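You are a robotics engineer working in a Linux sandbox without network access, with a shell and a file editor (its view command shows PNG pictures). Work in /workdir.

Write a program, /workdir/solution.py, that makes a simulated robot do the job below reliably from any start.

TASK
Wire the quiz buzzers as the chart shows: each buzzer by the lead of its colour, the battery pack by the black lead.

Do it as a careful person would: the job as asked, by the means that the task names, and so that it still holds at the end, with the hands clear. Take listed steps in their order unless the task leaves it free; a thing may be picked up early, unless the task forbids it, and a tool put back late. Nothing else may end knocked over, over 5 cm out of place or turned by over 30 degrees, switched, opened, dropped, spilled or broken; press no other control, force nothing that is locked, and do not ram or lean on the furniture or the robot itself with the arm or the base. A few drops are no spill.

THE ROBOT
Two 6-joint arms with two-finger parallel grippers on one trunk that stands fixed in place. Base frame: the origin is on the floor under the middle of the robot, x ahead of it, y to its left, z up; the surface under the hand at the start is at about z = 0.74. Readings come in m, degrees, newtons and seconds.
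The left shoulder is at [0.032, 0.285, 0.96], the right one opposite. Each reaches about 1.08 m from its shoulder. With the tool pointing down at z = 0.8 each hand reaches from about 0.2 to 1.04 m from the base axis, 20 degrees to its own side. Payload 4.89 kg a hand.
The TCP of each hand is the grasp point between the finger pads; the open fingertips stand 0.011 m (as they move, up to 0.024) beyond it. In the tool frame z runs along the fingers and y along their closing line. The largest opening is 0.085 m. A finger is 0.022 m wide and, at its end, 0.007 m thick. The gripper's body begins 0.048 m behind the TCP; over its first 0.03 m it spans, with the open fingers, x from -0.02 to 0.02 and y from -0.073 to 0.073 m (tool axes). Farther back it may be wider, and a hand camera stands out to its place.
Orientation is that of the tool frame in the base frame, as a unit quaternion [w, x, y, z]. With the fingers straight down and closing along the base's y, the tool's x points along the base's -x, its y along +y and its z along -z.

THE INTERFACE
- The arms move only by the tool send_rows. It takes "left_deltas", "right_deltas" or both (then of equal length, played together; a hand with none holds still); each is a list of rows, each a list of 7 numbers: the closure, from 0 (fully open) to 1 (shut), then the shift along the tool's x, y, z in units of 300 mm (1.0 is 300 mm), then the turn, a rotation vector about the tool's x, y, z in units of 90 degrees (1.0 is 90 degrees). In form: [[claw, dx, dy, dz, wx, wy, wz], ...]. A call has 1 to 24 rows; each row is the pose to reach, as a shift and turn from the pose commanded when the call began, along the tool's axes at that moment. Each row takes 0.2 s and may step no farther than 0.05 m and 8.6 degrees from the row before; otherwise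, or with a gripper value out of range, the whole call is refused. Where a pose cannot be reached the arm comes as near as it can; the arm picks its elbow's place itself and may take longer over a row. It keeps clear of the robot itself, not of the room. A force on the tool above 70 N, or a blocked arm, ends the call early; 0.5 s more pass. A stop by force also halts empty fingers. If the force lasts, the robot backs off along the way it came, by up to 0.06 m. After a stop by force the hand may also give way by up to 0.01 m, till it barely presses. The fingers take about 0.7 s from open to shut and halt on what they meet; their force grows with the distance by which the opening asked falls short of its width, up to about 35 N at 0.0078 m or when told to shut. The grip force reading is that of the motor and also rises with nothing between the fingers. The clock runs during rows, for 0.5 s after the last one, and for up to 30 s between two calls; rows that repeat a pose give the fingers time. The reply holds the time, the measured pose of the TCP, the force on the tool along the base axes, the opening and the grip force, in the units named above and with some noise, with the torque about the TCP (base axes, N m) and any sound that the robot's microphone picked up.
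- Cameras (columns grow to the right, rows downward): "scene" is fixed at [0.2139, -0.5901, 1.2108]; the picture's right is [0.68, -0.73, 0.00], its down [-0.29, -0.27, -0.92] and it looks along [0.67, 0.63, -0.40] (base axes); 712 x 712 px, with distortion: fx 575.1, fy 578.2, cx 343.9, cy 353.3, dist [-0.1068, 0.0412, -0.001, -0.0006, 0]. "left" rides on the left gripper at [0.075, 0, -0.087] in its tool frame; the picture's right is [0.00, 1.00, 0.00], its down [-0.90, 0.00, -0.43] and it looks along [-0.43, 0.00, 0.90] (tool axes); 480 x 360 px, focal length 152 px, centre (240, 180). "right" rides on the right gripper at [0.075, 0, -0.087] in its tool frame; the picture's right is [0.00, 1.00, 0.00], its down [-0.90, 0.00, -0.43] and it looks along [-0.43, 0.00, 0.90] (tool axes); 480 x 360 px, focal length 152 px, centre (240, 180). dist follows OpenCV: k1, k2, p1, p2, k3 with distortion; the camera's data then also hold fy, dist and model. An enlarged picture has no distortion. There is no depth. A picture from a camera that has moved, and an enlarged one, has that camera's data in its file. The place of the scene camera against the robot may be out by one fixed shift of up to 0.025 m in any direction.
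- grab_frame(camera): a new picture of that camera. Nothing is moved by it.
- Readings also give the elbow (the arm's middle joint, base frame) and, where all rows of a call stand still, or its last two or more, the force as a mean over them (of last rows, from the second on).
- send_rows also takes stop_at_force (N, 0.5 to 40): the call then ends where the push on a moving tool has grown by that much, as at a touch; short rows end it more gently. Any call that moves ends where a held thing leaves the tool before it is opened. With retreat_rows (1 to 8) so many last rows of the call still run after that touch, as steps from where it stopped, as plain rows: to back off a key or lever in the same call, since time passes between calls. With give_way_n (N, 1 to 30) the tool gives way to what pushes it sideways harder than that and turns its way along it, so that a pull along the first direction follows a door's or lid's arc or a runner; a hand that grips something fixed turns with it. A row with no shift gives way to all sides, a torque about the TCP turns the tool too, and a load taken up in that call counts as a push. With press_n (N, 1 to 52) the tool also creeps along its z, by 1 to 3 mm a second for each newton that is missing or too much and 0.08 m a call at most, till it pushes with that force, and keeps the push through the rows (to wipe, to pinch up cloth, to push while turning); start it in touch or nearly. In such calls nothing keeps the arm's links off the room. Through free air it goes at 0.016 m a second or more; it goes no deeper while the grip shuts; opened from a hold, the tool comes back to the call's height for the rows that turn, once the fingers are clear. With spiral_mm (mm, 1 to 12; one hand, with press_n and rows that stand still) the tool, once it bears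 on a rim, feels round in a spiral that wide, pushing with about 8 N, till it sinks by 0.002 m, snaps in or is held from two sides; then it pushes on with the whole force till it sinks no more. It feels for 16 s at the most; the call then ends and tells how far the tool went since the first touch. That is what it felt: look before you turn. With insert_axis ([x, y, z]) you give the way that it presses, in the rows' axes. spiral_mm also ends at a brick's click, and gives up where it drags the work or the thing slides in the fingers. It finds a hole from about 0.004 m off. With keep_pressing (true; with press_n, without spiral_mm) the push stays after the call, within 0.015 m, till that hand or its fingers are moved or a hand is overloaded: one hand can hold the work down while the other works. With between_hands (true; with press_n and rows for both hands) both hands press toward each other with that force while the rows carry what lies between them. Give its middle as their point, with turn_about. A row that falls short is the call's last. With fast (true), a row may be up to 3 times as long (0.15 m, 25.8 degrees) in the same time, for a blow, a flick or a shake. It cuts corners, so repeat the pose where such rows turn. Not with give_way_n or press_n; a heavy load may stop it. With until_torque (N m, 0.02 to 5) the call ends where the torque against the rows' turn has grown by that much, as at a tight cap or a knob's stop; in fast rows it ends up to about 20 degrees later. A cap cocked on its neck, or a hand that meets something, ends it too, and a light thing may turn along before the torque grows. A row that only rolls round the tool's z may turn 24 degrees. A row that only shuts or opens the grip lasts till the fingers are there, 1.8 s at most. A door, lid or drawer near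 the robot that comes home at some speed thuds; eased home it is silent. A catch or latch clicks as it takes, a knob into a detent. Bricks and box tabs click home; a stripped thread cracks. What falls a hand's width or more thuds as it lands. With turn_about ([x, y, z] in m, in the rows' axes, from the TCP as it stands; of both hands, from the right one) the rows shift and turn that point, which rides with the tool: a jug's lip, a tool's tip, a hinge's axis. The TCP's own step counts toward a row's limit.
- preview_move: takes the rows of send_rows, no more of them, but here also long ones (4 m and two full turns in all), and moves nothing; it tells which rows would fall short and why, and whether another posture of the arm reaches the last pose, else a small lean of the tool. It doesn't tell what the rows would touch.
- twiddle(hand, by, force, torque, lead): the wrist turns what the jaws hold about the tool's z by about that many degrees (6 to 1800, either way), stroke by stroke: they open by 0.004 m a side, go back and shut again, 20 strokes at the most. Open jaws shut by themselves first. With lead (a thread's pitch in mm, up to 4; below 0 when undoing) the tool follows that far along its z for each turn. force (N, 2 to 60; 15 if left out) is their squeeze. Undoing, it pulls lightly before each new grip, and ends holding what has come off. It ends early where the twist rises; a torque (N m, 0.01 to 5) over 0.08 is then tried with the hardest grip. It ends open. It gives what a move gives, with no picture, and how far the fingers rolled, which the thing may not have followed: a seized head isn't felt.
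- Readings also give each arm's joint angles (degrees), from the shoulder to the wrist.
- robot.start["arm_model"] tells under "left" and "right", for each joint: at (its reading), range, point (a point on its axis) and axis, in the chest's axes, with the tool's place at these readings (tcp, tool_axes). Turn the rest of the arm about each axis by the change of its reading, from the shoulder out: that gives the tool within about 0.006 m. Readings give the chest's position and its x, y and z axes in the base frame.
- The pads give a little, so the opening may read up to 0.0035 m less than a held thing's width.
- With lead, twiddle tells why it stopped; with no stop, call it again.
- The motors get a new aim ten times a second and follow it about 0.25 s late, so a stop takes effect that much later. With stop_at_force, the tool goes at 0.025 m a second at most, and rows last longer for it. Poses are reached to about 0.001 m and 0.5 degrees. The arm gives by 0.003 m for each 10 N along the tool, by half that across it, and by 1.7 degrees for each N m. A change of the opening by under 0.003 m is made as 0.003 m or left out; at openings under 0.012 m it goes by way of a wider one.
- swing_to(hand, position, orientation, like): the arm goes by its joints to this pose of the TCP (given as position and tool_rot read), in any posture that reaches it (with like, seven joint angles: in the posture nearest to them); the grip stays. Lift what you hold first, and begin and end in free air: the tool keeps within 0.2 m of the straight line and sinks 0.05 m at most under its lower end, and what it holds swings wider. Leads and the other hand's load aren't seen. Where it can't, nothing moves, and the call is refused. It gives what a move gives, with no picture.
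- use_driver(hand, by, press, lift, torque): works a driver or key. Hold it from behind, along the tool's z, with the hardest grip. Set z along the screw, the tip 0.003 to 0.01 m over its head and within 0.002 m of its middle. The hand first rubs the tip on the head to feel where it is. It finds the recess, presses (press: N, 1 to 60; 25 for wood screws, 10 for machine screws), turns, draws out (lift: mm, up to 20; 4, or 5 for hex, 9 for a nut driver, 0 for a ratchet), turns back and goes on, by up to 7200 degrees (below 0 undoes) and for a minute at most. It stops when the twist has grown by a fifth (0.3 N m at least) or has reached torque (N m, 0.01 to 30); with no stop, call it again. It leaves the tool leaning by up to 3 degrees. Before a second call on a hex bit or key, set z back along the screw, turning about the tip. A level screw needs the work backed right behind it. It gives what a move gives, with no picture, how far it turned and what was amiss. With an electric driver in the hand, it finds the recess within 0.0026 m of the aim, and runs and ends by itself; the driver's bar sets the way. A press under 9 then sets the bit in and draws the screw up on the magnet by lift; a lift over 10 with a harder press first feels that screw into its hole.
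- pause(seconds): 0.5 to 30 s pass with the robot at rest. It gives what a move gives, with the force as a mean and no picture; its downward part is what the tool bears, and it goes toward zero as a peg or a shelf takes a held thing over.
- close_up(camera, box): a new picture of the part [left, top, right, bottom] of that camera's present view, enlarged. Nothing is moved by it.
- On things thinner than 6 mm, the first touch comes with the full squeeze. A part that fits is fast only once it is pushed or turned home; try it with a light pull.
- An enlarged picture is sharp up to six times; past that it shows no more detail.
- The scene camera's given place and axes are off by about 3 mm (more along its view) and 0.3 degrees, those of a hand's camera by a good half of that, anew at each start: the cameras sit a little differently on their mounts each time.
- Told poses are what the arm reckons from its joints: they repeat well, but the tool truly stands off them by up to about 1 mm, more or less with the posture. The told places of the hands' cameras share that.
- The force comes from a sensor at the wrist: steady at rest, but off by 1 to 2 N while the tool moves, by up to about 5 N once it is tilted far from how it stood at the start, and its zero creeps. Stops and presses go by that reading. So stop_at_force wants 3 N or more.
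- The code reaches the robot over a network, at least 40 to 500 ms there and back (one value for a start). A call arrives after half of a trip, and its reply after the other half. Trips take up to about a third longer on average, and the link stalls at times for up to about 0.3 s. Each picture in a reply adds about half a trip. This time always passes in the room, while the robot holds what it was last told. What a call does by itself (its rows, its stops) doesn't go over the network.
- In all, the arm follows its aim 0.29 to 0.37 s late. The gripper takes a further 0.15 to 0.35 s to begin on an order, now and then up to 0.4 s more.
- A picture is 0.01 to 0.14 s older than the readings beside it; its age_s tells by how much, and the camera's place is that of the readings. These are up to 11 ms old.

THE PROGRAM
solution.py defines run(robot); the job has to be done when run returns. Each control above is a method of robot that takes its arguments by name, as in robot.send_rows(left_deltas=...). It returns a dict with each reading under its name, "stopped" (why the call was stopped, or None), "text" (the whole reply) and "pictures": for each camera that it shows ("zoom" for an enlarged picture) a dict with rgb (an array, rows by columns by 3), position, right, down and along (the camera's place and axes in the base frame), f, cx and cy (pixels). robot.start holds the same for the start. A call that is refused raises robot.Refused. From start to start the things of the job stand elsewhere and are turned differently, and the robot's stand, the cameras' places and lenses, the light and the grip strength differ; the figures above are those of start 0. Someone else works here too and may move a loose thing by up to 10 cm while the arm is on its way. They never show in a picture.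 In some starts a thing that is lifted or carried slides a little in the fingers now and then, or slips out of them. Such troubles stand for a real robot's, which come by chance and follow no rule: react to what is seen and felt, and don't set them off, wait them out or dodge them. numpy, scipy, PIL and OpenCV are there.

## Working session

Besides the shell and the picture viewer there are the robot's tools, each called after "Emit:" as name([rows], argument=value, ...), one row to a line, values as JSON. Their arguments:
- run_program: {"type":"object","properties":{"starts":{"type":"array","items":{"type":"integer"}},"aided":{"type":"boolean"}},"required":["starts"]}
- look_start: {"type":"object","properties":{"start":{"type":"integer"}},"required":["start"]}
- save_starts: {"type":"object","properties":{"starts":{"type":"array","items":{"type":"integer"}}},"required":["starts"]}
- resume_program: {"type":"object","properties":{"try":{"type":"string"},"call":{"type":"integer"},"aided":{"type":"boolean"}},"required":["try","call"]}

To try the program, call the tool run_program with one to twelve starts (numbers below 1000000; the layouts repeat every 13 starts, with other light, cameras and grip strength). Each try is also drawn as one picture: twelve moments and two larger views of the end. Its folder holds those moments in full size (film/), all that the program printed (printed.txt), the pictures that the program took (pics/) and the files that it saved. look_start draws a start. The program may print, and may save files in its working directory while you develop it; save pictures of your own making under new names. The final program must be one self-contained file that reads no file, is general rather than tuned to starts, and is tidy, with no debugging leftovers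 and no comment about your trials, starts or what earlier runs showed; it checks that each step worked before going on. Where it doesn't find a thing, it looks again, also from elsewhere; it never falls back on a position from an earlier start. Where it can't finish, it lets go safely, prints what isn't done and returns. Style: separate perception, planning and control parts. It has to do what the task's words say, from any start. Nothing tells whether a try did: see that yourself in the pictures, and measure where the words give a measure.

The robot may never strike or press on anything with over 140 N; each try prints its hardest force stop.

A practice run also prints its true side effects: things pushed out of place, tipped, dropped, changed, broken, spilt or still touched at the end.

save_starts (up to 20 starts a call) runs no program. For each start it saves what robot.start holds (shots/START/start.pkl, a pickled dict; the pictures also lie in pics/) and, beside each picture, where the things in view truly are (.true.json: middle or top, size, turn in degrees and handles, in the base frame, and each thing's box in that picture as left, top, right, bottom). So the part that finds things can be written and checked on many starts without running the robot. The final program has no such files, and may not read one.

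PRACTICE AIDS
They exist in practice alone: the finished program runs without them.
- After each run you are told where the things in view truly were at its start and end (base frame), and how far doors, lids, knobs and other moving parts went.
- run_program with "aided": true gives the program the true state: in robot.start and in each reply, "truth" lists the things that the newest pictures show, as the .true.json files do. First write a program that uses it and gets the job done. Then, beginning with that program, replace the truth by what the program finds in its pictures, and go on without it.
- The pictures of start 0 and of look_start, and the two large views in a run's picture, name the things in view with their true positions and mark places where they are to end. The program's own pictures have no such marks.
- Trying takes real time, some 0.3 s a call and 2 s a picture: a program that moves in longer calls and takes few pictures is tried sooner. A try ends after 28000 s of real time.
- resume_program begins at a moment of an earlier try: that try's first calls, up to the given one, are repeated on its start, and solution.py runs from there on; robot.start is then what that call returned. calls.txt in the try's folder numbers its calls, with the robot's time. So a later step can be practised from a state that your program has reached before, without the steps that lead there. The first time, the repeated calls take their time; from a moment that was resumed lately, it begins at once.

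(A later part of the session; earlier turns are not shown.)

```bash
cd /workdir && cat src/f_job.py
```

```text
# -- The job ----------------------------------------------------------------------------

SEARCH_SPOTS = [np.array([x, y, TABLE_Z]) for x in (0.82, 0.62, 0.98) for y in (0.05, 0.33, -0.23)]
STAND_OFF = 0.016       # from a pin's tip to the socket while the two are lined up
ATTEMPTS = 9
ROUNDS = 3


class Wiring:
    """Surveys the table, then connects lead after lead and checks the result."""

    def __init__(self, robot):
        self.hands = {side: Hand(robot, side) for side in ("left", "right")}
        self.boxes = {}
        self.clearing = None
        self.last_seen = {}     # lead colour -> where its loose plugs were
        self.plugged = {}       # socket name -> the plug in it

    @property
    def fixtures(self):
        return ([part for box in self.boxes.values() for part in box.parts()]
                + [box for plug in self.plugged.values() for box in (plug.box(), plug.cord_box())])

    def lookalikes(self, colour):
        return lookalikes(colour, self.boxes, self.plugged.values())

    def use(self, side):
        """The hand of this side, with the other one out of its way."""
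        for hand in self.hands.values():
            if hand.side != side:
                hand.park()
        return self.hands[side]

    def hand_near(self, place):
        return self.use("left" if place[1] > 0.0 else "right")

    def overview(self, spot):
        return self.hand_near(spot).look_at(spot, zoom=1.25, back=0.04, height=0.36)

    def two_views(self, place, zoom, height):
        hand = self.hand_near(place)
        return [hand.look_at(place, zoom, 0.03, height, side) for side in (-0.04, 0.04)]

    # -- Survey

    def survey(self):
        """Finds the housings, and notes where the leads lie."""
        for spot in SEARCH_SPOTS:
            if len(self.boxes) == len(BOX_SIZES):
                break
            with suppress(Setback):
                view = self.overview(spot)
                guesses = [guess for name in BOX_SIZES for _, guess in spot_boxes(view, name)[:1]]
                for guess in sorted(guesses, key=lambda box: -box.centre[1]):
                    taken = any(box.distance(guess.centre) < 0.02 for box in self.boxes.values())
                    if guess.name not in self.boxes and not taken:
                        self.measure_box(guess)
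                for colour in LEADS:
                    self.loose_plugs(view, colour, spot)
        self.boxes = squared_up(self.boxes)

    def measure_box(self, guess):
        hand = self.hand_near(guess.centre)
        zoom = 2.0 if guess.name == "unit" else 3.5
        views = [hand.look_at(guess.centre, zoom, back, height)
                 for back, height in ((0.11, 0.27), (0.22, 0.19))]
        box = fit_box(views, guess)
        labels = UNIT_SOCKETS if guess.name == "unit" else [None]
        if box is not None and any(find_socket(views[1], box.socket(label), 0.005) for label in labels):
            self.boxes[box.name] = box

    def read_chart(self):
        """The unit's socket for each buzzer, as far as the chart behind the unit can be read."""
        numbers = {}
        middle = self.boxes["unit"].centre + [0.29, 0.0, 0.16]
        for side, back, zoom in (("left", 0.40, 3.5), ("right", 0.42, 3.5), ("left", 0.55, 4.0)):
            hand = self.use(side)
            for shift in ([0, 0, 0], [0, -0.14, 0], [0, 0.14, 0], [0, -0.3, 0], [0, 0.3, 0]):
                with suppress(Setback):
                    view = (hand.look(middle + shift, zoom) if any(shift)
                            else hand.look_at(middle, zoom, back, height=0.13))
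                    numbers.update(read_chart(view))
                if sorted(numbers.values()) == [1, 2, 3, 4]:
                    return numbers
        return completed(numbers)

    def links(self):
        """The two sockets of each lead, the unit's first, in the order of work."""
        chart = {**self.read_chart(), "black": "DC"}
        housings = {colour: "battery" if colour == "black" else colour for colour in chart}
        ends = {colour: self.boxes[name].socket() for colour, name in housings.items()
                if name in self.boxes}
        return {colour: (self.boxes["unit"].socket(chart[colour]), ends[colour])
                for colour in wiring_order(self.clearing, ends, self.last_seen)}

    # -- Finding and taking a plug

    def loose_plugs(self, view, colour, spot):
        plugs = [plug for _, plug in spot_plugs(view, colour, self.lookalikes(colour), spot, (0.2, 0.42))
                 if self.clearing is None or self.clearing.is_near(plug.centre)]
        if plugs:
            self.last_seen[colour] = plugs[0].centre
        return plugs[:3]

    def sightings(self, colour, socket, nearest_first):
        """Yields each loose plug of the colour with close views of it, looking wider and wider."""
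        hint = self.last_seen.get(colour, socket.mouth)
        visited = []
        for spot in sorted(SEARCH_SPOTS, key=lambda spot: np.linalg.norm((spot - hint) * [1.5, 1, 0])):
            guesses = self.loose_plugs(self.overview(spot), colour, spot)
            guesses.sort(key=lambda plug: np.linalg.norm(plug.centre - socket.mouth),
                         reverse=not nearest_first)
            for guess in guesses:
                if any(np.linalg.norm(guess.centre - centre) < 0.015 for centre in visited):
                    continue
                views = self.two_views(guess.centre, 3.0, 0.22)
                plug = measure_plug(views, guess, self.lookalikes(colour))
                if plug is None or all(np.linalg.norm(plug.centre - centre) > 0.015 for centre in visited):
                    visited.append((plug or guess).centre)
                    if plug is not None:
                        yield plug, views

    def loose_near(self, place, view):
        """Boxes around the loose plugs that a view shows near the place."""
        return [plug.box() for colour in LEADS for _, plug
                in spot_plugs(view, colour, self.lookalikes(colour), place, (0.075, 0.075))]

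    def plan_grasp(self, plug, views, socket):
        """The hand and grasp to take the plug with, or None."""
        others = [box for box in self.loose_near(plug.centre, views[-1])
                  if box.name != plug.colour or np.linalg.norm(box.centre - plug.centre) > 0.014]
        for side in ("left", "right")[::1 if plug.centre[1] > 0.0 else -1]:
            grasp = choose_grasp(self.hands[side].arm, plug, self.fixtures, others,
                                 lambda points: cord_cover(views, plug, points), socket)
            if grasp is not None:
                return side, plug, grasp
        return None

    def fetch(self, colour, socket, nearest_first):
        """Takes a loose plug of the colour, if possible so that it can go straight into the socket."""
        expected = 2 - sum(plug.colour == colour for plug in self.plugged.values())
        seen = []
        for plug, views in itertools.islice(self.sightings(colour, socket, nearest_first), expected):
            plan = self.plan_grasp(plug, views, socket)
            if plan is not None:
                return self.take(*plan)
            seen.append((plug, views))
        for plug, views in seen:
            plan = self.plan_grasp(plug, views, None)
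            if plan is not None:
                return self.take(*plan)
        raise OutOfGrasp("its plug cannot be grasped" if seen else "its plug is not to be seen")

    def take(self, side, plug, grasp):
        hand = self.use(side)
        hand.aim_fingers(grasp.opening)
        require(hand.move(approach(grasp)), "the way to the plug is blocked")
        require(hand.move(backed_off(grasp.pose, 0.035), guard=GUARD_FORCE), "the hand met something")
        require(colour_share(hand.look(plug.centre, 4.0), plug) > 0.4, "the plug has been moved")
        hand.move(grasp.pose, within=0.0008)
        require(hand.off(grasp.pose) < 0.003, "the fingers came down on something")
        hand.grip(0.0)
        require(hand.holds_plug, "the fingers did not close on the plug alone")
        hand.held = grasp.held
        if plug.centre[2] > SOCKET_Z - 0.008 and any(box.distance(plug.tip) < 0.002
                                                      for box in self.boxes.values()):
            hand.pull(-direction(plug.heading) * (PIN_LENGTH[plug.colour] + 0.008))
        require(hand.rise(along_fingers=True) and hand.holds_plug, "the plug did not come up")
        return hand

    def unplug(self, socket, next_socket):
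        """Takes the plug out of a socket again."""
        plug = self.plugged[socket.name]
        views = self.two_views(plug.centre, 3.0, 0.22)
        del self.plugged[socket.name]
        plan = self.plan_grasp(plug, views, next_socket)
        if plan is None:
            self.plugged[socket.name] = plug
            raise Setback("neither of its plugs can be grasped")
        self.last_seen[plug.colour] = plug.centre
        return self.take(*plan)

    def draw_out(self, colour):
        """Takes the lead by its cord and draws its loose plug into the clearing."""
        plug = self.last_seen.get(colour, self.clearing.at())
        around = np.r_[plug[:2] + 0.05 * normalized(self.clearing.at(0.12) - plug)[:2], TABLE_Z]
        views = self.two_views(around, 1.8, 0.28)
        hand = self.hand_near(around)
        obstacles = self.fixtures + self.loose_near(plug, views[-1])
        stretches = sorted(spot_cord(views, colour, self.lookalikes(colour), around),
                           key=lambda stretch: np.linalg.norm(stretch[0] - plug))
        poses = (cord_grasp(hand.arm, place, heading, obstacles) for place, heading in stretches
                 if np.linalg.norm(place - plug) > 0.04)
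        pose = next((pose for pose in poses if pose is not None), None)
        require(pose is not None, "neither its plug nor its cord can be grasped")
        hand.aim_fingers(CORD_OPENING)
        require(hand.move(at_travel_height(pose)), "the way to the cord is blocked")
        hand.move(pose, guard=GUARD_FORCE, within=0.0008)
        require(hand.off(pose) < 0.003, "the fingers came down on something")
        hand.grip(0.0)
        require(hand.holds_cord, "the fingers did not close on the cord alone")
        trailing = min(np.linalg.norm(pose[:2] - plug[:2]) + 0.03, 0.16)
        above = np.r_[self.clearing.at(0.02, -0.05, pose[2] + trailing + 0.03), pose[3:]]
        if hand.rise() and self.carry(hand, above, None):
            self.last_seen[colour] = self.clearing.at()
            end = self.clearing.at(0.02, trailing - 0.05, pose[2] + 0.012)
            hand.move(np.r_[end, pose[3:]], guard=GUARD_FORCE)
        hand.let_go()

    # -- Carrying

    def carry(self, hand, goal, anchor):
        """Brings what the hand holds to the goal, at travel height or above. Tells if it got there."""
        goal = at_travel_height(goal)
        via = carrying_way(hand.pose, goal, list(self.boxes.values()), anchor)
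        return hand.move(goal, via, guard=GUARD_FORCE)

    def lift_over(self, hand, goal, near, far):
        """Lifts the whole lead by the held plug, and lays its other plug down before the far socket."""
        points = laying_way(self.clearing, near, far)
        up, over = hanging_pose(hand.arm, hand.pose), hanging_pose(hand.arm, points[0])
        require(up is not None and over is not None, "the lead cannot be lifted")
        require(hand.move(np.r_[hand.pose[:2], TRAVEL_Z + 0.1, 0, 15, 0], guard=GUARD_FORCE)
                and hand.move(up, guard=GUARD_FORCE) and hand.move(over, guard=GUARD_FORCE),
                "the lead is caught")
        require(hand.holds_plug, "the plug slipped out of the fingers")
        self.last_seen[hand.held.colour] = points[0]
        require(hand.move(at_travel_height(goal), points, step=0.012), "the way down is blocked")

    def lead_round(self, hand, goal, anchor):
        """Carries a lead's second plug; if the cord catches, it is lifted off and led anew."""
        if not self.carry(hand, goal, anchor):
            above = anchor.mouth - 0.14 * direction(anchor.heading) + 0.36 * UP
            hand.move(np.r_[above, 0, 20, 0], guard=GUARD_FORCE)
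            require(self.carry(hand, goal, None), "the lead is caught")

    # -- Plugging in

    def pose_before(self, hand, socket, distance):
        """The pose that holds the pin's tip this far in front of the socket."""
        require(hand.holds_plug, "the plug slipped out of the fingers")
        home = home_pose(hand.arm, hand.held, socket, self.fixtures, margin=0.0)
        require(home is not None, "the plug cannot be put in from this grasp")
        return shifted(home, -(distance + PIN_LENGTH[hand.held.colour]) * direction(socket.heading))

    def line_up(self, hand, socket):
        """Looks at the held plug and the socket together. Returns the socket as the hand finds it."""
        require(hand.move(self.pose_before(hand, socket, STAND_OFF), guard=GUARD_FORCE),
                "the way down to the socket is blocked")
        view = hand.look((socket.mouth + hand.plug.centre) / 2, 3.5)
        offset = plug_offset(view, hand.plug)
        if offset is not None and hand.held.colour != "black":
            hand.squints.append(offset[1])
        seen = find_socket(view, socket, 0.006, past_fingers=True)
        if seen is None:
            return socket
        left = direction(socket.heading + 90)
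        aside = (seen.mouth - socket.mouth) @ left - np.median(hand.squints or [0.0])
        return replace(socket, mouth=socket.mouth + aside * left)

    def plug_in(self, hand, socket):
        colour = hand.held.colour
        for height in (0.0, -0.008, 0.008):
            seen = self.line_up(hand, socket)
            lined_up = self.pose_before(hand, seen, 0.006)
            hand.move(shifted(lined_up, height * UP), within=0.0006)
            insertion = Insertion(hand, seen, lined_up, self.fixtures)
            entered = insertion.feel_in()
            if entered and insertion.push_home():
                self.plugged[socket.name] = Plug(colour, socket.seat(), turned(socket.heading))
                return hand.let_go(along_fingers=False)
            insertion.withdraw()
            require(not entered, "the plug jams in the socket")
        raise Setback("the pin does not find the socket")

    def lay_down(self, hand, socket, anchor, attempt):
        """Puts the held plug on the table, in the open if it can be brought there."""
        at_unit = self.clearing.unit.distance(socket.mouth) < 0.01
        places = [self.clearing.before(socket, 0.11 if at_unit else 0.0, outward)
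                  for outward in np.roll((0.0, 0.02, -0.03), -attempt)]
        heading = socket.heading + (0 if at_unit else 90 * np.sign(self.clearing.local(socket.mouth)[1]))
        pose = resting_pose(hand.arm, hand.held, places, heading, self.fixtures)
        if pose is None or not (hand.rise() and self.carry(hand, pose, anchor)):
            pose = shifted(hand.pose, (PLUG_REST_Z - hand.plug.centre[2]) * UP)
        hand.move(pose, guard=GUARD_FORCE)
        self.last_seen[hand.held.colour] = hand.pose[:3]
        hand.let_go()

    def free_hands(self, socket, anchor, attempt):
        for hand in self.hands.values():
            if hand.held is not None and hand.holds_plug:
                self.lay_down(hand, socket, anchor, attempt)
            elif hand.held is not None or hand.is_low:
                hand.let_go()

    def next_step(self, sockets):
        """The socket to be filled next, and the lead's other socket if it is filled already."""
        free = [socket for socket in sockets if socket.name not in self.plugged]
        filled = [socket for socket in sockets if socket.name in self.plugged]
        return free[0], (filled[0] if filled else None)

    def connect(self, colour, sockets, setbacks):
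        """Puts one plug of the lead in. After several setbacks in a row, the lead is laid anew."""
        socket, anchor = self.next_step(sockets)
        if anchor is not None and setbacks % 3 == 2:
            hand = self.unplug(anchor, sockets[0])
            socket, anchor = sockets[0], None
        else:
            try:
                hand = self.fetch(colour, socket, nearest_first=anchor is not None or setbacks % 2 == 0)
            except OutOfGrasp:
                if anchor is None:
                    self.draw_out(colour)
                raise
        goal = self.pose_before(hand, socket, STAND_OFF)
        if anchor is None:
            self.lift_over(hand, goal, *sockets)
        else:
            self.lead_round(hand, goal, anchor)
        self.plug_in(hand, socket)

    def wire(self, colour, sockets):
        """Connects both ends of a lead. Returns what went wrong last, if it does not get done."""
        setbacks, problem = 0, None
        for attempt in range(ATTEMPTS):
            if self.is_wired(sockets):
                break
            try:
                self.connect(colour, sockets, setbacks)
                setbacks = 0
            except Setback as setback:
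                setbacks, problem = setbacks + 1, setback
                self.free_hands(*self.next_step(sockets), attempt)
        return None if self.is_wired(sockets) else problem

    # -- The whole

    def inspect(self):
        """Looks at the plugs that were put in, and strikes off those that are not there."""
        unchecked = dict(self.plugged)
        while unchecked:
            first = next(iter(unchecked.values())).centre
            group = {name: plug for name, plug in unchecked.items()
                     if np.abs(plug.centre - first)[:2].max() < 0.12}
            middle = np.mean([plug.centre for plug in group.values()], axis=0)
            with suppress(Setback):
                views = self.two_views(middle, 2.0, 0.24)
                for name, plug in group.items():
                    if not is_in_place(views, plug):
                        del self.plugged[name]
            unchecked = {name: plug for name, plug in unchecked.items() if name not in group}

    def is_wired(self, sockets):
        return all(socket.name in self.plugged for socket in sockets)

    def do(self):
        self.survey()
        links = {}
        if "unit" in self.boxes:
            self.clearing = Clearing(self.boxes)
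            links = self.links()
        problems = {colour: "a housing or its place on the chart was not found"
                    for colour in LEADS if colour not in links}
        for _ in range(ROUNDS):
            for colour, sockets in links.items():
                problems[colour] = self.wire(colour, sockets) or "a plug came out"
            self.inspect()
            if all(self.is_wired(sockets) for sockets in links.values()):
                break
        for hand in self.hands.values():
            hand.park()
        for colour in LEADS:
            if colour not in links or not self.is_wired(links[colour]):
                print(f"Not done: the {colour} lead, because {problems[colour]}.")


def run(robot):
    Wiring(robot).do()
```

```bash
cd /workdir && cat src/b_perception.py
```

```text
# ======================================================================================
# Perception
# ======================================================================================

TABLE_TINT = np.array([1.0, 0.915, 0.745])   # the table's colour when greys are neutral
FINGER_LINE = 0.06                           # below this slope a hand camera sees its own fingers


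def ramp(value, low, high):
    return np.clip((value - low) / (high - low), 0.0, 1.0)


class View:
    """A picture with its camera, and maps of how much each pixel looks like a material."""

    def __init__(self, picture, table_colour=None, on_hand=True):
        self.eye = np.array(picture["position"], float)
        self.axes = np.array([picture["right"], picture["down"], picture["along"]], float)
        self.focal = np.array([picture["f"], picture.get("fy", picture["f"])], float)
        self.middle = np.array([picture["cx"], picture["cy"]], float) - 0.5
        self.on_hand = on_hand
        rgb = cv2.GaussianBlur(np.asarray(picture["rgb"], np.float32), (0, 0), 0.6) + 1.0
        self.shape = rgb.shape[:2]
        if table_colour is None:
            rows = self.middle[1] + FINGER_LINE * self.focal[1] if on_hand else self.shape[0]
            table_colour = np.median(rgb[int(rows / 3):int(rows)].reshape(-1, 3), axis=0)
        self.table_colour = table_colour
        self.rgb = (rgb * TABLE_TINT / table_colour).astype(np.float32)
        self._maps = {}

    def project(self, points):
        local = (np.asarray(points) - self.eye) @ self.axes.T
        return self.middle + self.focal * local[..., :2] / np.maximum(local[..., 2:], 1e-4)

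    def ray(self, pixel):
        return normalized(np.append((np.asarray(pixel) - self.middle) / self.focal, 1.0) @ self.axes)

    def shows(self, points, past_fingers=False):
        """Which points lie in the picture, by default only in the part clear of the fingers."""
        u, v = np.moveaxis(self.project(points), -1, 0)
        bottom = self.shape[0] - 1
        if self.on_hand and not past_fingers:
            bottom = min(bottom, self.middle[1] + FINGER_LINE * self.focal[1])
        return (u >= 0) & (u <= self.shape[1] - 1) & (v >= 0) & (v <= bottom)

    def sample(self, image, points):
        """The image's values where a two-dimensional array of points appears."""
        pixels = np.clip(self.project(points), -1e4, 1e4).astype(np.float32)
        return cv2.remap(image, pixels[..., 0], pixels[..., 1], cv2.INTER_LINEAR,
                         borderMode=cv2.BORDER_REPLICATE)

    def covered_by(self, solids):
        """The part of the picture that convex solids, each given by its corners, take up."""
        mask = np.zeros(self.shape, np.uint8)
        for corners in solids:
            if ((corners - self.eye) @ self.axes[2]).min() > 0.01:
                outline = cv2.convexHull(np.round(self.project(corners)).astype(np.int32))
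                cv2.fillConvexPoly(mask, outline, 1)
        return mask.astype(np.float32)

    def map(self, material):
        if material not in self._maps:
            self._maps[material] = self._measure(material).astype(np.float32)
        return self._maps[material]

    def _measure(self, material):
        red, green, blue = np.moveaxis(self.rgb, -1, 0)
        value = self.rgb.max(axis=-1)
        scale = value + 0.05
        if material == "red":
            return ramp((red - np.maximum(green, blue)) / scale, 0.25, 0.55)
        if material == "yellow":
            return ramp((np.minimum(red, green) - blue) / scale, 0.22, 0.48)
        if material == "green":
            return ramp((green - np.maximum(red, blue)) / scale, 0.04, 0.36)
        if material == "blue":
            return ramp((blue - np.maximum(red, green)) / scale, 0.08, 0.36)
        if material == "coloured":
            return np.max([self.map(colour) for colour in BUZZERS], axis=0)
        if material == "cords":
            return np.maximum(self.map("coloured"), self.map("black"))
        if material == "grey":
            dim = 1 - ramp(self.map("brightness"), 0.45, 0.85)
            return np.maximum(self.map("neutral"), dim * (1 - self.map("coloured")))
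        if material == "neutral":
            return (1 - ramp((red - blue) / value, 0.06, 0.20)) * (1 - self.map("coloured"))
        if material == "slate":
            return (1 - ramp(self.map("brightness"), 0.42, 0.72)) * (1 - self.map("coloured"))
        if material == "shade":
            return -np.log(value)
        if material == "brightness":
            return value / self._table_brightness(value)
        if material == "black":
            dark = 1 - ramp(self.map("brightness"), 0.36, 0.60)
            return dark * (1 - ramp(np.ptp(self.rgb, axis=-1) / scale, 0.18, 0.38))
        raise ValueError(material)

    def _table_brightness(self, value):
        tint = np.abs(self.rgb / value[..., None] - TABLE_TINT).max(axis=-1)
        table = (tint < 0.09) & (value > 0.45 * np.percentile(value, 90))
        small = cv2.resize(np.dstack([table * value, table]).astype(np.float32), None,
                           fx=0.125, fy=0.125, interpolation=cv2.INTER_AREA)
        total, weight = np.moveaxis(cv2.GaussianBlur(small, (0, 0), 4.0), -1, 0)
        usual = np.median(value[table]) if table.any() else 1.0
        return cv2.resize((total + 0.02 * usual) / (weight + 0.02), self.shape[::-1])


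class Grid:
    """A raster on the table, for looking at a picture as if from straight above."""

    def __init__(self, centre, half_size, cell):
        self.cell = cell
        self.x, self.y = (centre[i] + np.arange(-half_size[i], half_size[i], cell) for i in (0, 1))

    def points(self, height):
        x, y = np.meshgrid(self.x, self.y, indexing="ij")
        return np.dstack([x, y, np.full_like(x, height)])

    def stencil(self, heading, reach):
        """Coordinates along and across a heading for a square patch of cells."""
        count = int(reach / self.cell)
        x, y = np.mgrid[-count:count + 1, -count:count + 1] * self.cell
        cos, sin, _ = direction(heading)
        return x * cos + y * sin, y * cos - x * sin

    @staticmethod
    def mean_over(image, region):
        kernel = region.astype(np.float32) / region.sum()
        return cv2.filter2D(image, -1, kernel, borderType=cv2.BORDER_CONSTANT)

    def peaks(self, scores, least, apart):
        """The best local maxima of a stack of score maps, as (score, layer, x, y)."""
        best = scores.max(axis=0)
        tops = (best >= ndimage.maximum_filter(best, int(2 * apart / self.cell))) & (best > least)
        found = []
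        for i, j in sorted(zip(*np.nonzero(tops)), key=lambda cell: -best[cell]):
            if all(np.hypot(self.x[i] - x, self.y[j] - y) > apart for _, _, x, y in found):
                found.append((best[i, j], scores[:, i, j].argmax(), self.x[i], self.y[j]))
        return found


# -- Fitting a shape's outline to the edges in pictures ---------------------------------

def box_outline(size, rounding, eye, spacing):
    """Points and outward normals on the outline of a rounded box, in its own axes."""
    half = np.asarray(size) / 2 - rounding
    points, normals = [], []
    for axis in range(3):
        i, j = (axis + 1) % 3, (axis + 2) % 3
        for sign_i, sign_j in itertools.product((-1, 1), repeat=2):
            if (sign_i * eye[i] > half[i]) == (sign_j * eye[j] > half[j]):
                continue
            edge = np.zeros((max(int(2 * half[axis] / spacing), 2), 3))
            edge[:, axis] = np.linspace(-0.9, 0.9, len(edge)) * half[axis]
            edge[:, i], edge[:, j] = sign_i * half[i], sign_j * half[j]
            normal = normalized(np.cross(np.eye(3)[axis], edge[0] - eye))
            normal *= np.sign(normal @ edge[0])
            points.append(edge + rounding * normal)
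            normals.append(np.tile(normal, (len(edge), 1)))
    return np.vstack(points), np.vstack(normals)


def edge_offsets(view, image, points, normals, reach):
    """For each point: how far along its normal the image steps down, and by how much."""
    pixel = np.linalg.norm(points.mean(axis=0) - view.eye) / view.focal[0]
    step, span = pixel / 2, 5
    count = int(max(reach, 2 * pixel) / step)
    offsets = (np.arange(-count - span, count + span) + 0.5) * step
    profile = view.sample(image, points[:, None] + offsets[:, None] * normals[:, None])
    total = np.pad(np.cumsum(profile, axis=1), ((0, 0), (1, 0)))
    drop = (2 * total[:, span:-span] - total[:, :-2 * span] - total[:, 2 * span:]) / span
    places = np.arange(-count, count + 1)
    best = np.argmax(drop * (1 - 0.3 * (places / count) ** 2), axis=1)
    best = np.clip(best, 1, 2 * count - 1)
    before, peak, after = (drop[np.arange(len(best)), best + k] for k in (-1, 0, 1))
    between = np.clip(0.5 * (before - after) / np.minimum(before - 2 * peak + after, -1e-6), -1, 1)
    return (places[best] + between) * step, peak, pixel


def fit_outline(views, outline, centre, axes, spread, reaches, past_fingers=False):
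    """Shifts and turns a shape until its outline lies on the pictures' edges.

    outline(eye) gives (material, points, normals) for each part. spread says how far the pose
    may be off: three shifts and three turns, in the shape's own axes. Returns the pose and, for
    each view, the share of the outline that found an edge.
    """
    prior = 1 / np.maximum(np.r_[spread[:3], np.radians(spread[3:])], 1e-6) ** 2
    moved, support = np.zeros(6), np.zeros(len(views))
    for reach in reaches:
        matrix, vector = np.diag(prior), -prior * moved
        for index, view in enumerate(views):
            hits = []
            for material, points, normals in outline((view.eye - centre) @ axes):
                world = centre + points @ axes.T
                offset, contrast, pixel = edge_offsets(view, view.map(material), world,
                                                       normals @ axes.T, reach)
                valid = (contrast > 0.25) & view.shows(world, past_fingers)
                scale = max(reach / 2, pixel)
                weight = valid * np.minimum(contrast, 0.7) / (1 + (offset / scale) ** 2) ** 2
                weight /= (1.5 * pixel) ** 2
                slopes = np.hstack([normals, np.cross(points, normals)])
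                matrix += slopes.T @ (slopes * weight[:, None])
                vector += slopes.T @ (offset * weight)
                hits.extend(valid & (np.abs(offset) < max(1.5 * pixel, 0.0006)))
            support[index] = np.mean(hits)
        change = np.linalg.solve(matrix, vector)
        moved += change
        centre = centre + axes @ change[:3]
        axes = axes @ Rotation.from_rotvec(change[3:]).as_matrix()
    return centre, axes, support


# -- Boxes and sockets ------------------------------------------------------------------

def box_material(name):
    return {"battery": "grey", "unit": "slate"}.get(name, name)


def spot_boxes(view, name):
    """Places where a box of this kind may stand, as (score, box), the likeliest first."""
    size = np.array(BOX_SIZES[name])
    grid = Grid(view.eye + [0.1, 0.0, 0.0], (0.35, 0.5), 0.004)
    foot, top = grid.points(TABLE_Z), grid.points(TABLE_Z + size[2])
    shown = (view.shows(foot) & view.shows(top)).astype(np.float32)
    material = view.map(box_material(name))
    lid = material
    if name == "battery":
        brightness = view.map("brightness")
        lid = view.map("neutral") * ramp(brightness, 0.5, 0.6) * (1 - ramp(brightness, 0.9, 0.97))
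    if name == "unit":
        lid = view.map("neutral") * (1 - ramp(view.map("brightness"), 0.55, 0.75))
    footprint = shown * np.minimum(ndimage.grey_closing(view.sample(material, foot), 10),
                                   ndimage.grey_closing(view.sample(lid, top), 10))
    headings, scores = np.arange(-30.0, 31.0, 5.0), []
    for heading in headings:
        along, across = grid.stencil(heading, np.hypot(*size[:2]) / 2 + 0.025)
        beyond = np.maximum(np.abs(along) - size[0] / 2, np.abs(across) - size[1] / 2)
        rim = (beyond > 0.002) & (beyond < 0.016)
        scores.append(grid.mean_over(footprint, beyond < 0)
                      - 1.2 * grid.mean_over(footprint + 0.3 * (1 - shown), rim))
    return [(score, Box(name, np.array([x, y, TABLE_Z + size[2] / 2]), headings[layer], size))
            for score, layer, x, y in grid.peaks(np.array(scores), 0.35, 0.05)]


def fit_box(views, box):
    """The box fitted to its outline in the views, or None if it is not there."""
    def outline(eye):
        return [(box_material(box.name), *box_outline(box.size, 0.003, eye, 0.003))]

    centre, axes, support = fit_outline(views, outline, box.centre, box.axes,
                                        [0.02, 0.02, 0.002, 0, 0, 10],
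                                        [0.024, 0.016, 0.010, 0.006, 0.003, 0.002, 0.002])
    if support.max() < 0.35:
        return None
    centre[2] = box.centre[2]
    return replace(box, centre=centre, heading=np.degrees(np.arctan2(axes[1, 0], axes[0, 0])))


def squared_up(boxes):
    """The boxes, with those that stand parallel within the fit's noise given one heading."""
    usual = np.median([box.heading for box in boxes.values()] or [0.0])
    return {name: replace(box, heading=usual) if abs(box.heading - usual) < 2.5 else box
            for name, box in boxes.items()}


def find_socket(view, socket, reach, past_fingers=False):
    """The socket where its dark hole appears near the expected place, or None."""
    cell, rim = 0.00025, 0.0065
    steps = np.arange(-reach - rim, reach + rim, cell)
    left = direction(socket.heading + 90)
    face = socket.mouth + steps[:, None, None] * UP + steps[None, :, None] * left
    shade = view.sample(view.map("shade"), face)
    count = int(rim / cell)
    up, side = np.mgrid[-count:count + 1, -count:count + 1] * cell
    radius = np.hypot(up, side)
    around = (radius > HOLE_RADIUS + 0.0002) & (radius < rim)
    hole = Grid.mean_over(shade, radius < HOLE_RADIUS - 0.0002)
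    sectors = [Grid.mean_over(shade, around & part)
               for part in (side > abs(up), -side > abs(up), up > abs(side))]
    score = (hole - (np.max(sectors, axis=0) + np.mean(sectors, axis=0)) / 2)[count:-count, count:-count]
    peak = np.unravel_index(score.argmax(), score.shape)
    if score[peak] < 0.35:
        return None
    labels, _ = ndimage.label(score > 0.8 * score[peak])
    i, j = ndimage.center_of_mass((score - 0.8 * score[peak]) * (labels == labels[peak]))
    seen = socket.mouth + (steps[count] + i * cell) * UP + (steps[count] + j * cell) * left
    if not view.shows(seen, past_fingers):
        return None
    ray = seen - view.eye
    return replace(socket, mouth=view.eye + ray * (SOCKET_Z - view.eye[2]) / ray[2])


# -- The chart --------------------------------------------------------------------------

DIGIT_STROKES = {
    1: [[(1.5, 2.6), (5.6, 0.7), (5.2, 9.3)], [(0.8, 9.3), (9.2, 9.3)]],
    2: [[(1.4, 2.6), (2.8, 1.0), (5.2, 0.7), (7.6, 1.2), (8.4, 3.0), (7.0, 4.8), (2.8, 7.2),
         (1.4, 9.2), (9.2, 9.2)]],
    3: [[(1.5, 2.3), (3.0, 0.9), (5.2, 0.7), (7.4, 1.2), (8.1, 2.8), (7.0, 4.3), (4.4, 4.9),
         (7.3, 5.5), (8.6, 7.2), (7.6, 8.8), (5.0, 9.3), (2.6, 8.9), (1.3, 7.4)]],
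    4: [[(7.0, 9.4), (7.0, 0.6), (0.8, 7.2), (9.4, 7.2)]],
}


def digit_pattern(ink):
    """The ink's bounding box, scaled to a fixed size, with zero mean and unit length."""
    x, y, width, height = cv2.boundingRect(ink)
    patch = cv2.resize(ink[y:y + height, x:x + width].astype(np.float32), (16, 24),
                       interpolation=cv2.INTER_AREA)
    patch = cv2.GaussianBlur(patch, (0, 0), 1.0).ravel()
    return normalized(patch - patch.mean())


def read_digit(cell):
    """The large digit in an upright cell of the chart, or None if it is not clear."""
    _, ink = cv2.threshold(cv2.normalize(cell, None, 0, 255, cv2.NORM_MINMAX, cv2.CV_8U), 0, 1,
                           cv2.THRESH_BINARY + cv2.THRESH_OTSU)
    count, labels, stats, _ = cv2.connectedComponentsWithStats(ink)
    if count < 2:
        return None
    tallest = 1 + stats[1:, cv2.CC_STAT_HEIGHT].argmax()
    if stats[tallest, cv2.CC_STAT_HEIGHT] < 0.5 * len(cell):
        return None
    pattern = digit_pattern((labels == tallest).astype(np.uint8))
    likeness = []
    for digit, strokes in DIGIT_STROKES.items():
        drawn = np.zeros((190, 140), np.uint8)
        cv2.polylines(drawn, [np.int32(np.array(stroke) * (10, 15) + 20) for stroke in strokes],
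                      False, 1, 24)
        likeness.append((pattern @ digit_pattern(drawn), digit))
    (best, digit), (second, _) = sorted(likeness, reverse=True)[:2]
    return digit if best > 0.7 and best - second > 0.12 else None


def framed_cells(view, colour):
    """The corners of each four-sided frame of this colour: top left first, then clockwise."""
    frame = cv2.morphologyEx((view.map(colour) > 0.2).astype(np.uint8), cv2.MORPH_CLOSE,
                             np.ones((3, 3), np.uint8))
    contours, tree = cv2.findContours(frame, cv2.RETR_CCOMP, cv2.CHAIN_APPROX_NONE)
    for index, contour in enumerate(contours):
        if tree[0, index, 3] < 0 or cv2.contourArea(contour) < 600:
            continue
        hull = cv2.convexHull(contour)
        corners = cv2.approxPolyDP(hull, 0.04 * cv2.arcLength(hull, True), True)[:, 0]
        if len(corners) == 4:
            rays = np.array([view.ray(corner) for corner in corners])
            leftward = rays @ np.cross(UP, rays.mean(axis=0))
            by_height = np.argsort(-rays[:, 2])
            top = sorted(by_height[:2], key=lambda k: -leftward[k])
            bottom = sorted(by_height[2:], key=lambda k: leftward[k])
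            yield corners[top + bottom].astype(np.float32)


def read_chart(view):
    """The socket number that the chart gives in each colour's frame, as far as it can be read."""
    numbers = {}
    square = np.float32([(0, 0), (100, 0), (100, 100), (0, 100)])
    for colour in BUZZERS:
        for corners in framed_cells(view, colour):
            cell = cv2.warpPerspective(-view.rgb.max(axis=-1),
                                       cv2.getPerspectiveTransform(corners, square), (100, 100))
            digit = read_digit(cell[32:97, 12:88])
            if digit:
                numbers[colour] = digit
    return numbers


def completed(numbers):
    """The numbers that are beyond doubt; three different ones settle the fourth."""
    numbers = {colour: number for colour, number in numbers.items()
               if list(numbers.values()).count(number) == 1}
    if len(numbers) == 3:
        numbers[(set(BUZZERS) - set(numbers)).pop()] = ({1, 2, 3, 4} - set(numbers.values())).pop()
    return numbers
```

```bash
cd /workdir && cat src/c_plugs.py && cat dev/build.sh && cat dev/shim.py 2>/dev/null | head -120; ls dev tmp runs
```

```text
# -- Plugs and cords --------------------------------------------------------------------

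def lookalikes(colour, boxes, plugged):
    """Corners of the fixed things that could be taken for a loose plug of this colour."""
    solids = [part.corners(0.004) for box in boxes.values()
              if colour in (box.name, "black") for part in box.parts()]
    return solids + [plug.box().corners(0.005) for plug in plugged if plug.colour == colour]


def tail_evidence(view, plug):
    """How much the plug's ends look as they should: a pin in front, a cord behind."""
    def strip(material, start, end, width):
        along, across = np.meshgrid(np.linspace(start, end, 8), np.linspace(-width, width, 17))
        points = plug.centre + np.dstack([along, across]) @ plug.axes[:, :2].T
        return view.sample(view.map(material), points)

    def as_tail(sign):
        cord = strip(plug.colour, sign * 0.030, sign * 0.042, 0.013).max(axis=0).mean()
        if plug.colour == "black":
            return cord + strip("black", sign * 0.020, sign * 0.028, 0.002).mean()
        relief = strip("slate", sign * 0.020, sign * 0.024, 0.002).mean()
        pin = strip("grey", sign * 0.029, sign * 0.042, 0.002).mean()
        return cord + 0.5 * relief - pin

    return as_tail(-1) - as_tail(1)


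def facing_right_way(views, plug):
    if sum(tail_evidence(view, plug) for view in views) >= 0:
        return plug
    return replace(plug, axes=plug.axes * [-1, -1, 1])


def spot_plugs(view, colour, ignored, around, half_size, height=PLUG_REST_Z):
    """Plugs of this colour that lie level at about this height, as (score, plug), best first."""
    grid = Grid(around, half_size, 0.0015)
    material = view.map(colour) * (1 - view.covered_by(ignored))
    foot, top = (grid.points(height + sign * 0.006) for sign in (-1, 1))
    footprint = np.minimum(view.sample(material, foot), view.sample(material, top))
    footprint *= view.shows(foot) & view.shows(top)
    headings, scores = np.arange(0.0, 180.0, 15.0), []
    for heading in headings:
        along, across = grid.stencil(heading, 0.027)
        beyond = np.maximum(np.abs(along) - PLUG_BODY[0] / 2, np.abs(across) - PLUG_BODY[1] / 2)
        scores.append(grid.mean_over(footprint, beyond < -0.001)
                      - 1.2 * grid.mean_over(footprint, (beyond > 0.002) & (beyond < 0.008)))
    return [(score, facing_right_way([view], Plug(colour, np.array([x, y, height]),
                                                  turned(headings[layer]))))
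            for score, layer, x, y in grid.peaks(np.array(scores), 0.42, 0.014)]


def fit_plug(views, plug, spread, reaches, past_fingers=False, ends_only=False):
    """The plug fitted to its outline in the views, and the share of it that the views show."""
    def outline(eye):
        points, normals = box_outline(PLUG_BODY, PLUG_ROUNDING, eye, 0.001)
        wanted = (np.abs(normals[:, 1]) < 0.1) | (not ends_only)
        return [(plug.colour, points[wanted], normals[wanted])]

    centre, axes, support = fit_outline(views, outline, plug.centre, plug.axes, spread, reaches,
                                        past_fingers)
    return replace(plug, centre=centre, axes=axes), support.mean()


def colour_share(view, plug):
    """How much of the place where the plug should appear has its colour."""
    inside = view.covered_by([plug.box().corners(-0.002)])
    colour = view.map(plug.colour)
    if plug.colour == "black":
        colour = np.maximum(colour, view.map("neutral"))   # its top looks grey in the light
    return (colour * inside).sum() / max(inside.sum(), 1.0)


def crossing(rays):
    """The point nearest to all rays, each given as (origin, unit direction)."""
    across = [np.eye(3) - np.outer(along, along) for _, along in rays]
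    return np.linalg.solve(sum(across), sum(a @ origin for a, (origin, _) in zip(across, rays)))


def measure_plug(views, guess, ignored):
    """The plug near the guess, from two views of it, or None if they do not agree on one."""
    sightings = []
    for view in views:
        found = spot_plugs(view, guess.colour, ignored, guess.centre, (0.07, 0.07), guess.centre[2])
        sightings.append([(view.eye, normalized(plug.centre - view.eye), plug) for _, plug in found])
    pairs = []
    for pair in itertools.product(*sightings):
        centre = crossing([sighting[:2] for sighting in pair])
        miss = np.linalg.norm(np.cross(centre - pair[0][0], pair[0][1]))
        if miss < 0.003 and TABLE_Z - 0.01 < centre[2] < TABLE_Z + 0.11:
            pairs.append(replace(pair[0][2], centre=centre))
    if not pairs:
        return None
    plug = min(pairs, key=lambda other: np.linalg.norm(other.centre - guess.centre))
    reaches = [0.004, 0.003, 0.002, 0.002, 0.0015, 0.0015]
    plug, support = max((fit_plug(views, replace(plug, axes=plug.axes @ turned(0, roll=roll)),
                                  [0.005, 0.005, 0.008, 10, 15, 15], reaches)
                         for roll in (0, 30, -30)), key=lambda fit: fit[1])
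    if support < 0.35:
        return None
    if plug.centre[2] < PLUG_REST_Z + 0.006 and abs(plug.pitch) < 11:
        plug = plug.at_height(PLUG_REST_Z, np.mean([view.eye for view in views], axis=0))
        return facing_right_way(views, replace(plug, axes=turned(plug.heading)))
    return facing_right_way(views, replace(plug, axes=turned(plug.heading, plug.pitch)))


def plug_offset(view, plug):
    """How far ahead and to the left of its reckoned place a plug appears, or None."""
    seen, _ = fit_plug([view], plug, [0.008, 0, 0, 0, 0, 0], [0.009, 0.005], True, ends_only=True)
    seen, _ = fit_plug([view], seen, [0.003, 0.003, 0, 0, 0, 0], [0.004, 0.002, 0.0015, 0.001], True)
    return (seen.centre - plug.centre) @ plug.axes[:, :2] if colour_share(view, seen) > 0.4 else None


def is_in_place(views, plug):
    """Whether the views show the plug where it was put, not drawn back from there."""
    offsets = [plug_offset(view, plug) for view in views]
    return any(offset is not None and offset[0] > -0.005 for offset in offsets)


def spot_cord(views, colour, ignored, around):
    """Straight stretches of a cord that lie free on the table, as (place, heading)."""
    grid = Grid(around, (0.17, 0.22), 0.0015)
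    points = grid.points(TABLE_Z + 0.0025)
    own = np.min([view.sample(view.map(colour) * (1 - view.covered_by(ignored)), points)
                  * view.shows(points) for view in views], axis=0)
    others = np.max([view.sample(view.map("cords"), points) for view in views], axis=0)
    headings, scores = np.arange(-90.0, 90.0, 15.0), []
    for heading in headings:
        along, across = np.abs(grid.stencil(heading, 0.024))
        flanks = (along < 0.014) & (across > 0.0055) & (across < 0.016)
        scores.append(grid.mean_over(own, (along < 0.013) & (across < 0.0016))
                      - 4 * grid.mean_over(others, flanks))
    return [(np.array([x, y, TABLE_Z]), headings[layer])
            for _, layer, x, y in grid.peaks(np.array(scores), 0.35, 0.008)]


def cord_cover(views, plug, points):
    """For points near a plug: how much of the views shows a cord there, from 0 to 1."""
    cover = []
    for view in views:
        own = view.covered_by([plug.box().corners(0.0015)])
        cords = view.sample(view.map("cords"), points)
        cover.append(np.where(view.sample(own, points) > 0, np.inf, cords))
    return np.nan_to_num(np.min(cover, axis=0), posinf=0.0)


#!/bin/sh
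# dev/build.sh [final | extra.py]
cd /workdir
if [ "$1" = final ]; then cat src/*.py > solution.py; else cat src/*.py dev/shim.py $1 > solution.py; fi
python3 -c "import ast;ast.parse(open('solution.py').read())" && wc -l solution.py


# ---------------- dev shim (not in the final file) ----------------
import time as _time, pickle as _pickle, traceback as _tb, re as _re
np.set_printoptions(precision=4,suppress=True,linewidth=250)
_log=open('log.txt','w'); _state={'n':0,'t':0,'truth':None}
def LOG(*a):
    print(f"[{_state['n']} t{_state['t']:.0f}]",*a,file=_log,flush=True)
def _short(x):
    if isinstance(x,Plug): return f'{x.colour}{np.round(x.centre*1000,1)}h{x.heading:.1f}p{x.pitch:.1f}'
    if isinstance(x,Box): return f'{x.name}{np.round(x.centre*1000,1)}h{x.heading:.1f}'
    if isinstance(x,Socket): return f'{x.name}{np.round(x.mouth*1000,1)}'
    if isinstance(x,Grasp): return f'G{np.round(x.pose[:3]*1000,1)}{np.round(x.pose[3:])}w{x.opening*1000:.0f}'
    if isinstance(x,(list,tuple)): return '('+', '.join(_short(y) for y in x)+')'
    if isinstance(x,(float,np.floating)): return f'{x:.2f}'
    if isinstance(x,np.ndarray): return str(np.round(x,4))
    if isinstance(x,(View,Hand,Wiring,Arm,Insertion)): return '.'
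    return str(x)[:160]
BUDGET=1700
class _Over(BaseException): pass
class _Robot:
    def __init__(s,r):
        s._r=r; s.Refused=r.Refused; s.start=dict(r.start)
        if 'arm_model' not in s.start: s.start['arm_model']=_pickle.load(open('/workdir/shots/0/start.pkl','rb'))['arm_model']
    def __getattr__(s,name):
        def call(**k):
            _state['n']+=1
            if _state['t']>BUDGET: raise _Over()
            r=getattr(s._r,name)(**k)
            _state['t']=r.get('time',_state['t'])
            if r.get('truth'): _state['truth']=r['truth']
            if name=='send_rows':
                h='left' if 'left_deltas' in k else 'right'
                o={a:b for a,b in k.items() if 'deltas' not in a and a!='insert_axis'}
                extra=[l for l in r['text'].splitlines() if not _re.match(r'(left|right|chest|time|stops so far)[_ :]',l)]
                LOG('  rows',h[0],len(k[h+'_deltas']),o or '',r[h+'_position'],'F',r[h+'_force'],*(['T',r[h+'_torque'],'A',np.round(pose_of(np.zeros(3),Rotation.from_quat(np.roll(r[h+'_tool_rot'],-1)).as_matrix())[3:],1)] if 'press_n' in k else []),'w',r[h+'_grip_width'],' | '.join(extra)[:420])
            elif name=='close_up':
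                p=r['pictures']['zoom']; _pickle.dump(dict(p,truth=r.get('truth')),open(f"z{_state['n']:03d}.pkl",'wb')); LOG('  pic',f"z{_state['n']:03d}")
            elif name=='grab_frame':
                _pickle.dump(dict(r['pictures'][k['camera']]),open(f"g{_state['n']:03d}_{k['camera']}.pkl",'wb'))
            return r
        return call
def _trace(owner,name,args=None):
    f=owner[name] if isinstance(owner,dict) else getattr(owner,name)
    def g(*a,**k):
        t=_time.process_time()
        if args: LOG(name.upper(),_short([a[i] for i in args]))
        r=f(*a,**k); dt=_time.process_time()-t
        if not args: LOG(name,'->',_short(r),f'cpu{dt:.1f}' if dt>1 else '')
        return r
    if isinstance(owner,dict): owner[name]=g
    else: setattr(owner,name,g)
for _n in ('fit_box','find_socket','read_chart','measure_plug','plug_offset','wiring_order','choose_grasp','resting_pose','colour_share'): _trace(globals(),_n)
_trace(Wiring,'loose_plugs'); _trace(Insertion,'push_home'); _trace(Insertion,'feel_in'); _trace(Insertion,'regrip',(0,)); _trace(Wiring,'unplug',(1,)); _trace(Wiring,'plug_in',(2,))
_trace(Wiring,'connect',(1,3)); _trace(Wiring,'lay_down',(2,)); _trace(Wiring,'draw_out',(1,)); _trace(Wiring,'inspect',(0,)); _trace(Wiring,'take',(1,2,3))
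_init=Setback.__init__
def _si(s,*a): LOG('SETBACK',*a); _init(s,*a)
Setback.__init__=_si
_run=run
def run(robot):
    try: (globals().get('dev_run') or _run)(_Robot(robot))
    except _Over: LOG('OVER BUDGET'); print('over budget')
    except Exception: LOG('CRASH',_tb.format_exc()); raise
    LOG('END')
dev:
base.py
build.sh
collect.py
ed.py
ev.py
geo.py
ins.py
lg
lib.py
mont.py
shim.py
sm

runs:
002_start0
003_start0
004_start0
005_start0
006_start1
006_start10
006_start11
006_start12
006_start2
006_start3
006_start4
006_start5
006_start6
006_start7
006_start8
006_start9
007_start3
008_start3
009_start3
010_start13
010_start17
010_start18
010_start19
010_start3
011_start13
011_start17
011_start18
011_start3
011_start7
012_start18
012_start19
012_start21
012_start3
012_start7

tmp:
a.png
all.py
boxes1.pkl
boxes10.pkl
boxes11.pkl
boxes12.pkl
boxes2.pkl
boxes3.pkl
boxes4.pkl
boxes5.pkl
boxes6.pkl
boxes7.pkl
boxes8.pkl
boxes9.pkl
h1.py
h2.py
h3.py
m0.png
m1.png
m2.png
pin0.png
pin1.png
pins.pkl
pins.py
r1.py
r2.py
t1.py
t2.py
t3.py
t4.py
truth.py
x1.py
x2.py
x3.py
```

```bash
cd /workdir && cat dev/sm dev/lg dev/ins.py dev/ed.py; dev/sm 012_start19 012_start21 | cut -c1-200 | head -150
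```

```text
#!/usr/bin/env python3
# compact event summary of runs
import sys,re
for D in sys.argv[1:]:
    out=f'== {D}'; last=None
    for l in open(f'/workdir/runs/{D}/log.txt'):
        m=re.match(r'\[(\d+) t(\d+)\] *(.*)',l)
        if not m: continue
        n,t,s=m.groups()
        if s.startswith('CONNECT'):
            c=re.search(r'\((\w+)',s)[1]
            if c!=last: out+=f'\n{n} t{t} {c}:'; last=c
        elif s.startswith('TRIAL'): out+=f'\n{n} t{t} '+re.sub(r"[{}':]|\.0\b",'',s[6:])+' |'; last=None
        elif s.startswith('TAKE'): out+=f' T{n}'
        elif s.startswith('SETBACK'): out+=f" <{n} {re.sub(r'^(the|its) ','',s[8:])}>"
        elif s.startswith(('DRAW_OUT','UNPLUG','REGRIP','INSPECT','CRASH','OVER','LAY_DOWN','END')): out+=' '+s.split()[0]+(f' t{t}' if s[:3] in('END','OVE') else '')
        elif 'press_n' in s:
            f=float(re.search(r"'press_n': ([\d.]+)",s)[1]); out+=' '+('S' if 'spiral' in s else 'f' if f<15 else 'p' if f<20 else 'P')+('!' if 'snap' in s else '')
        elif s.startswith('rows'):
            for w in ('pop','thud','left the tool','above 70','blocked'):
                if w in s: out+=f' [{n} {w}]'
    print(out)
#!/bin/sh
awk -v a=$2 -v b=$3 '{n=substr($1,2)+0; if(n>=a&&n<=b) print}' runs/$1/log.txt | sed "s/{'stop_at_force': \([0-9]*\).0}/g\1/; s/the \(right\|left\) tool went since the first touch/went/; s/; the commanded pose.*//; s/stopped in row/stop/; s/the force on the tool changed by as much as was asked/FORCE/; s/it sank and bears again, or is held from two sides/sank/; s/ *|* *stops so far: [0-9]*, the hardest at [0-9]* N//; s/{press_n: 25.0}/P/; s/  rows//; s/'//g" | sed "s/{press_n: 25.0}/P/; s/{press_n: 25.0, spiral_mm: 4.0}/SP/; s/ t[0-9]*]/]/; s/ (\(left\|right\) hand)//" | grep -v ' pic z' | cut -c1-${4:-220}
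import sys,re,glob; sys.path.insert(0,'/workdir/dev')
from lib import *
# per take: grasp style, true pose before the grasp and at line-up, and what the presses did
def true_plug(p,col,c):
    return min([t for t in p['truth'] if t['name']==col+' plug'],key=lambda t:np.linalg.norm(np.array(t['centre'])*1000-c))
for D in sys.argv[1:]:
    lines=open(f'runs/{D}/log.txt').read().splitlines(); print('==',D,end=''); out=''; want=None
    for k,l in enumerate(lines):
        n=int(l[1:].split()[0]) if l.startswith('[') else 0
        if 'TAKE' in l:
            m=re.search(r'\((\w)\w+, (\w+)\[(.*?)\]h(.*?)p([-\d.]+), G\[(.*?)\]\[(.*?)\]w(\d+)',l); col=m[2]; c=np.array(m[3].split(),float); g=np.array(m[6].split(),float); a=np.array(m[7].split(),float)
            if 'way to the plug' not in out: print(out)
            out=f'{n} {m[1]} {col} {c[0]:.0f},{c[1]:.0f} h{float(m[4]):.0f} z{c[2]:.0f} p{float(m[5]):.0f} G p{a[1]:.0f} r{a[2]:.0f} tw{wrapped(a[0]-float(m[4])):.0f} dz{g[2]-c[2]:.0f} |'; want='pre'
        if 'PLUG_IN' in l: want='LINE'
        if ' pic z' in l and want:
            p=L(f'runs/{D}/z{n:03d}.pkl'); tcp=np.array(eval(re.search(r'(\[[^\[]*\]) F',[x for x in lines[:k] if ' rows ' in x][-1]).group(1)))*1000
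            if p.get('truth'):
                t=true_plug(p,col,tcp); tilt=t['tilt']-90; z=t['centre'][2]*1000-(10 if col!='black' else 0)*np.sin(np.radians(tilt))
                out+=f" {want} z{z:.0f} p{tilt}"
            want=None
        if 'press_n' in l:
            f=float(re.search(r"'press_n': ([\d.]+)",l)[1]); w=re.search(r'first touch: (\[.*?\])',l)
            out+=' '+('S'+(str([round(1000*v) for v in eval(w[1])]).replace(' ','') if w else '') if 'spiral' in l else 'f' if f<15 else 'p' if f<20 else 'P')+('!' if 'snap' in l else '')
        if 'SETBACK' in l: out+=' <'+l.split('SETBACK')[1][5:25]+'>'
    print(out)
def edit(p,*pairs):
    p='/workdir/src/'+p; s=open(p).read()
    for a,b in zip(pairs[::2],pairs[1::2]):
        assert s.count(a)==1,(s.count(a),a)
        s=s.replace(a,b)
    open(p,'w').write(s)
def between(p,a,b,new):
    p='/workdir/src/'+p; s=open(p).read()
    i=s.index(a); j=s.index(b,i+1) if b else len(s)
    open(p,'w').write(s[:i]+new+s[j:])
== 012_start19
40 t69 yellow: T51 <53 way to the plug is blocked> T59 <61 way to the plug is blocked> T71 <73 way to the plug is blocked> T79 <81 way to the plug is blocked> T91 <93 way to the plug is blocked> T99 <
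133 t218 red: T140 f P! p T170 f P! p
187 t387 green: T194 f P! p T223 f P! p
240 t553 black: T247 f P! p T276 f P! p
293 t714 blue: T300 f P! p T330 f P! p INSPECT
359 t900 yellow: T369 <371 way to the plug is blocked> T377 <379 way to the plug is blocked> T389 <391 way to the plug is blocked> T397 <399 way to the plug is blocked> T409 <411 way to the plug is bl
== 012_start21
39 t68 yellow: T50 f S f P P! p T84 f S f S f f P P P P <111 plug jams in the socket> LAY_DOWN T122 f P P P! p
139 t397 red: T145 <147 way to the plug is blocked> T153 <155 way to the plug is blocked> T161 <163 way to the plug is blocked> T169 <171 way to the plug is blocked> T177 <179 way to the plug is block
273 t767 green: T280 <282 way to the plug is blocked> T288 f P! p T317 f S f P! p
336 t964 black: T343 f S f P! p T374 f S f P! p
392 t1147 blue: T399 f S f P! p T431 f P! p INSPECT
471 t1356 red: <477 plug cannot be grasped> <483 plug cannot be grasped> UNPLUG T487 [493 pop] f P! p T515 OVER t1502 END t1502
```

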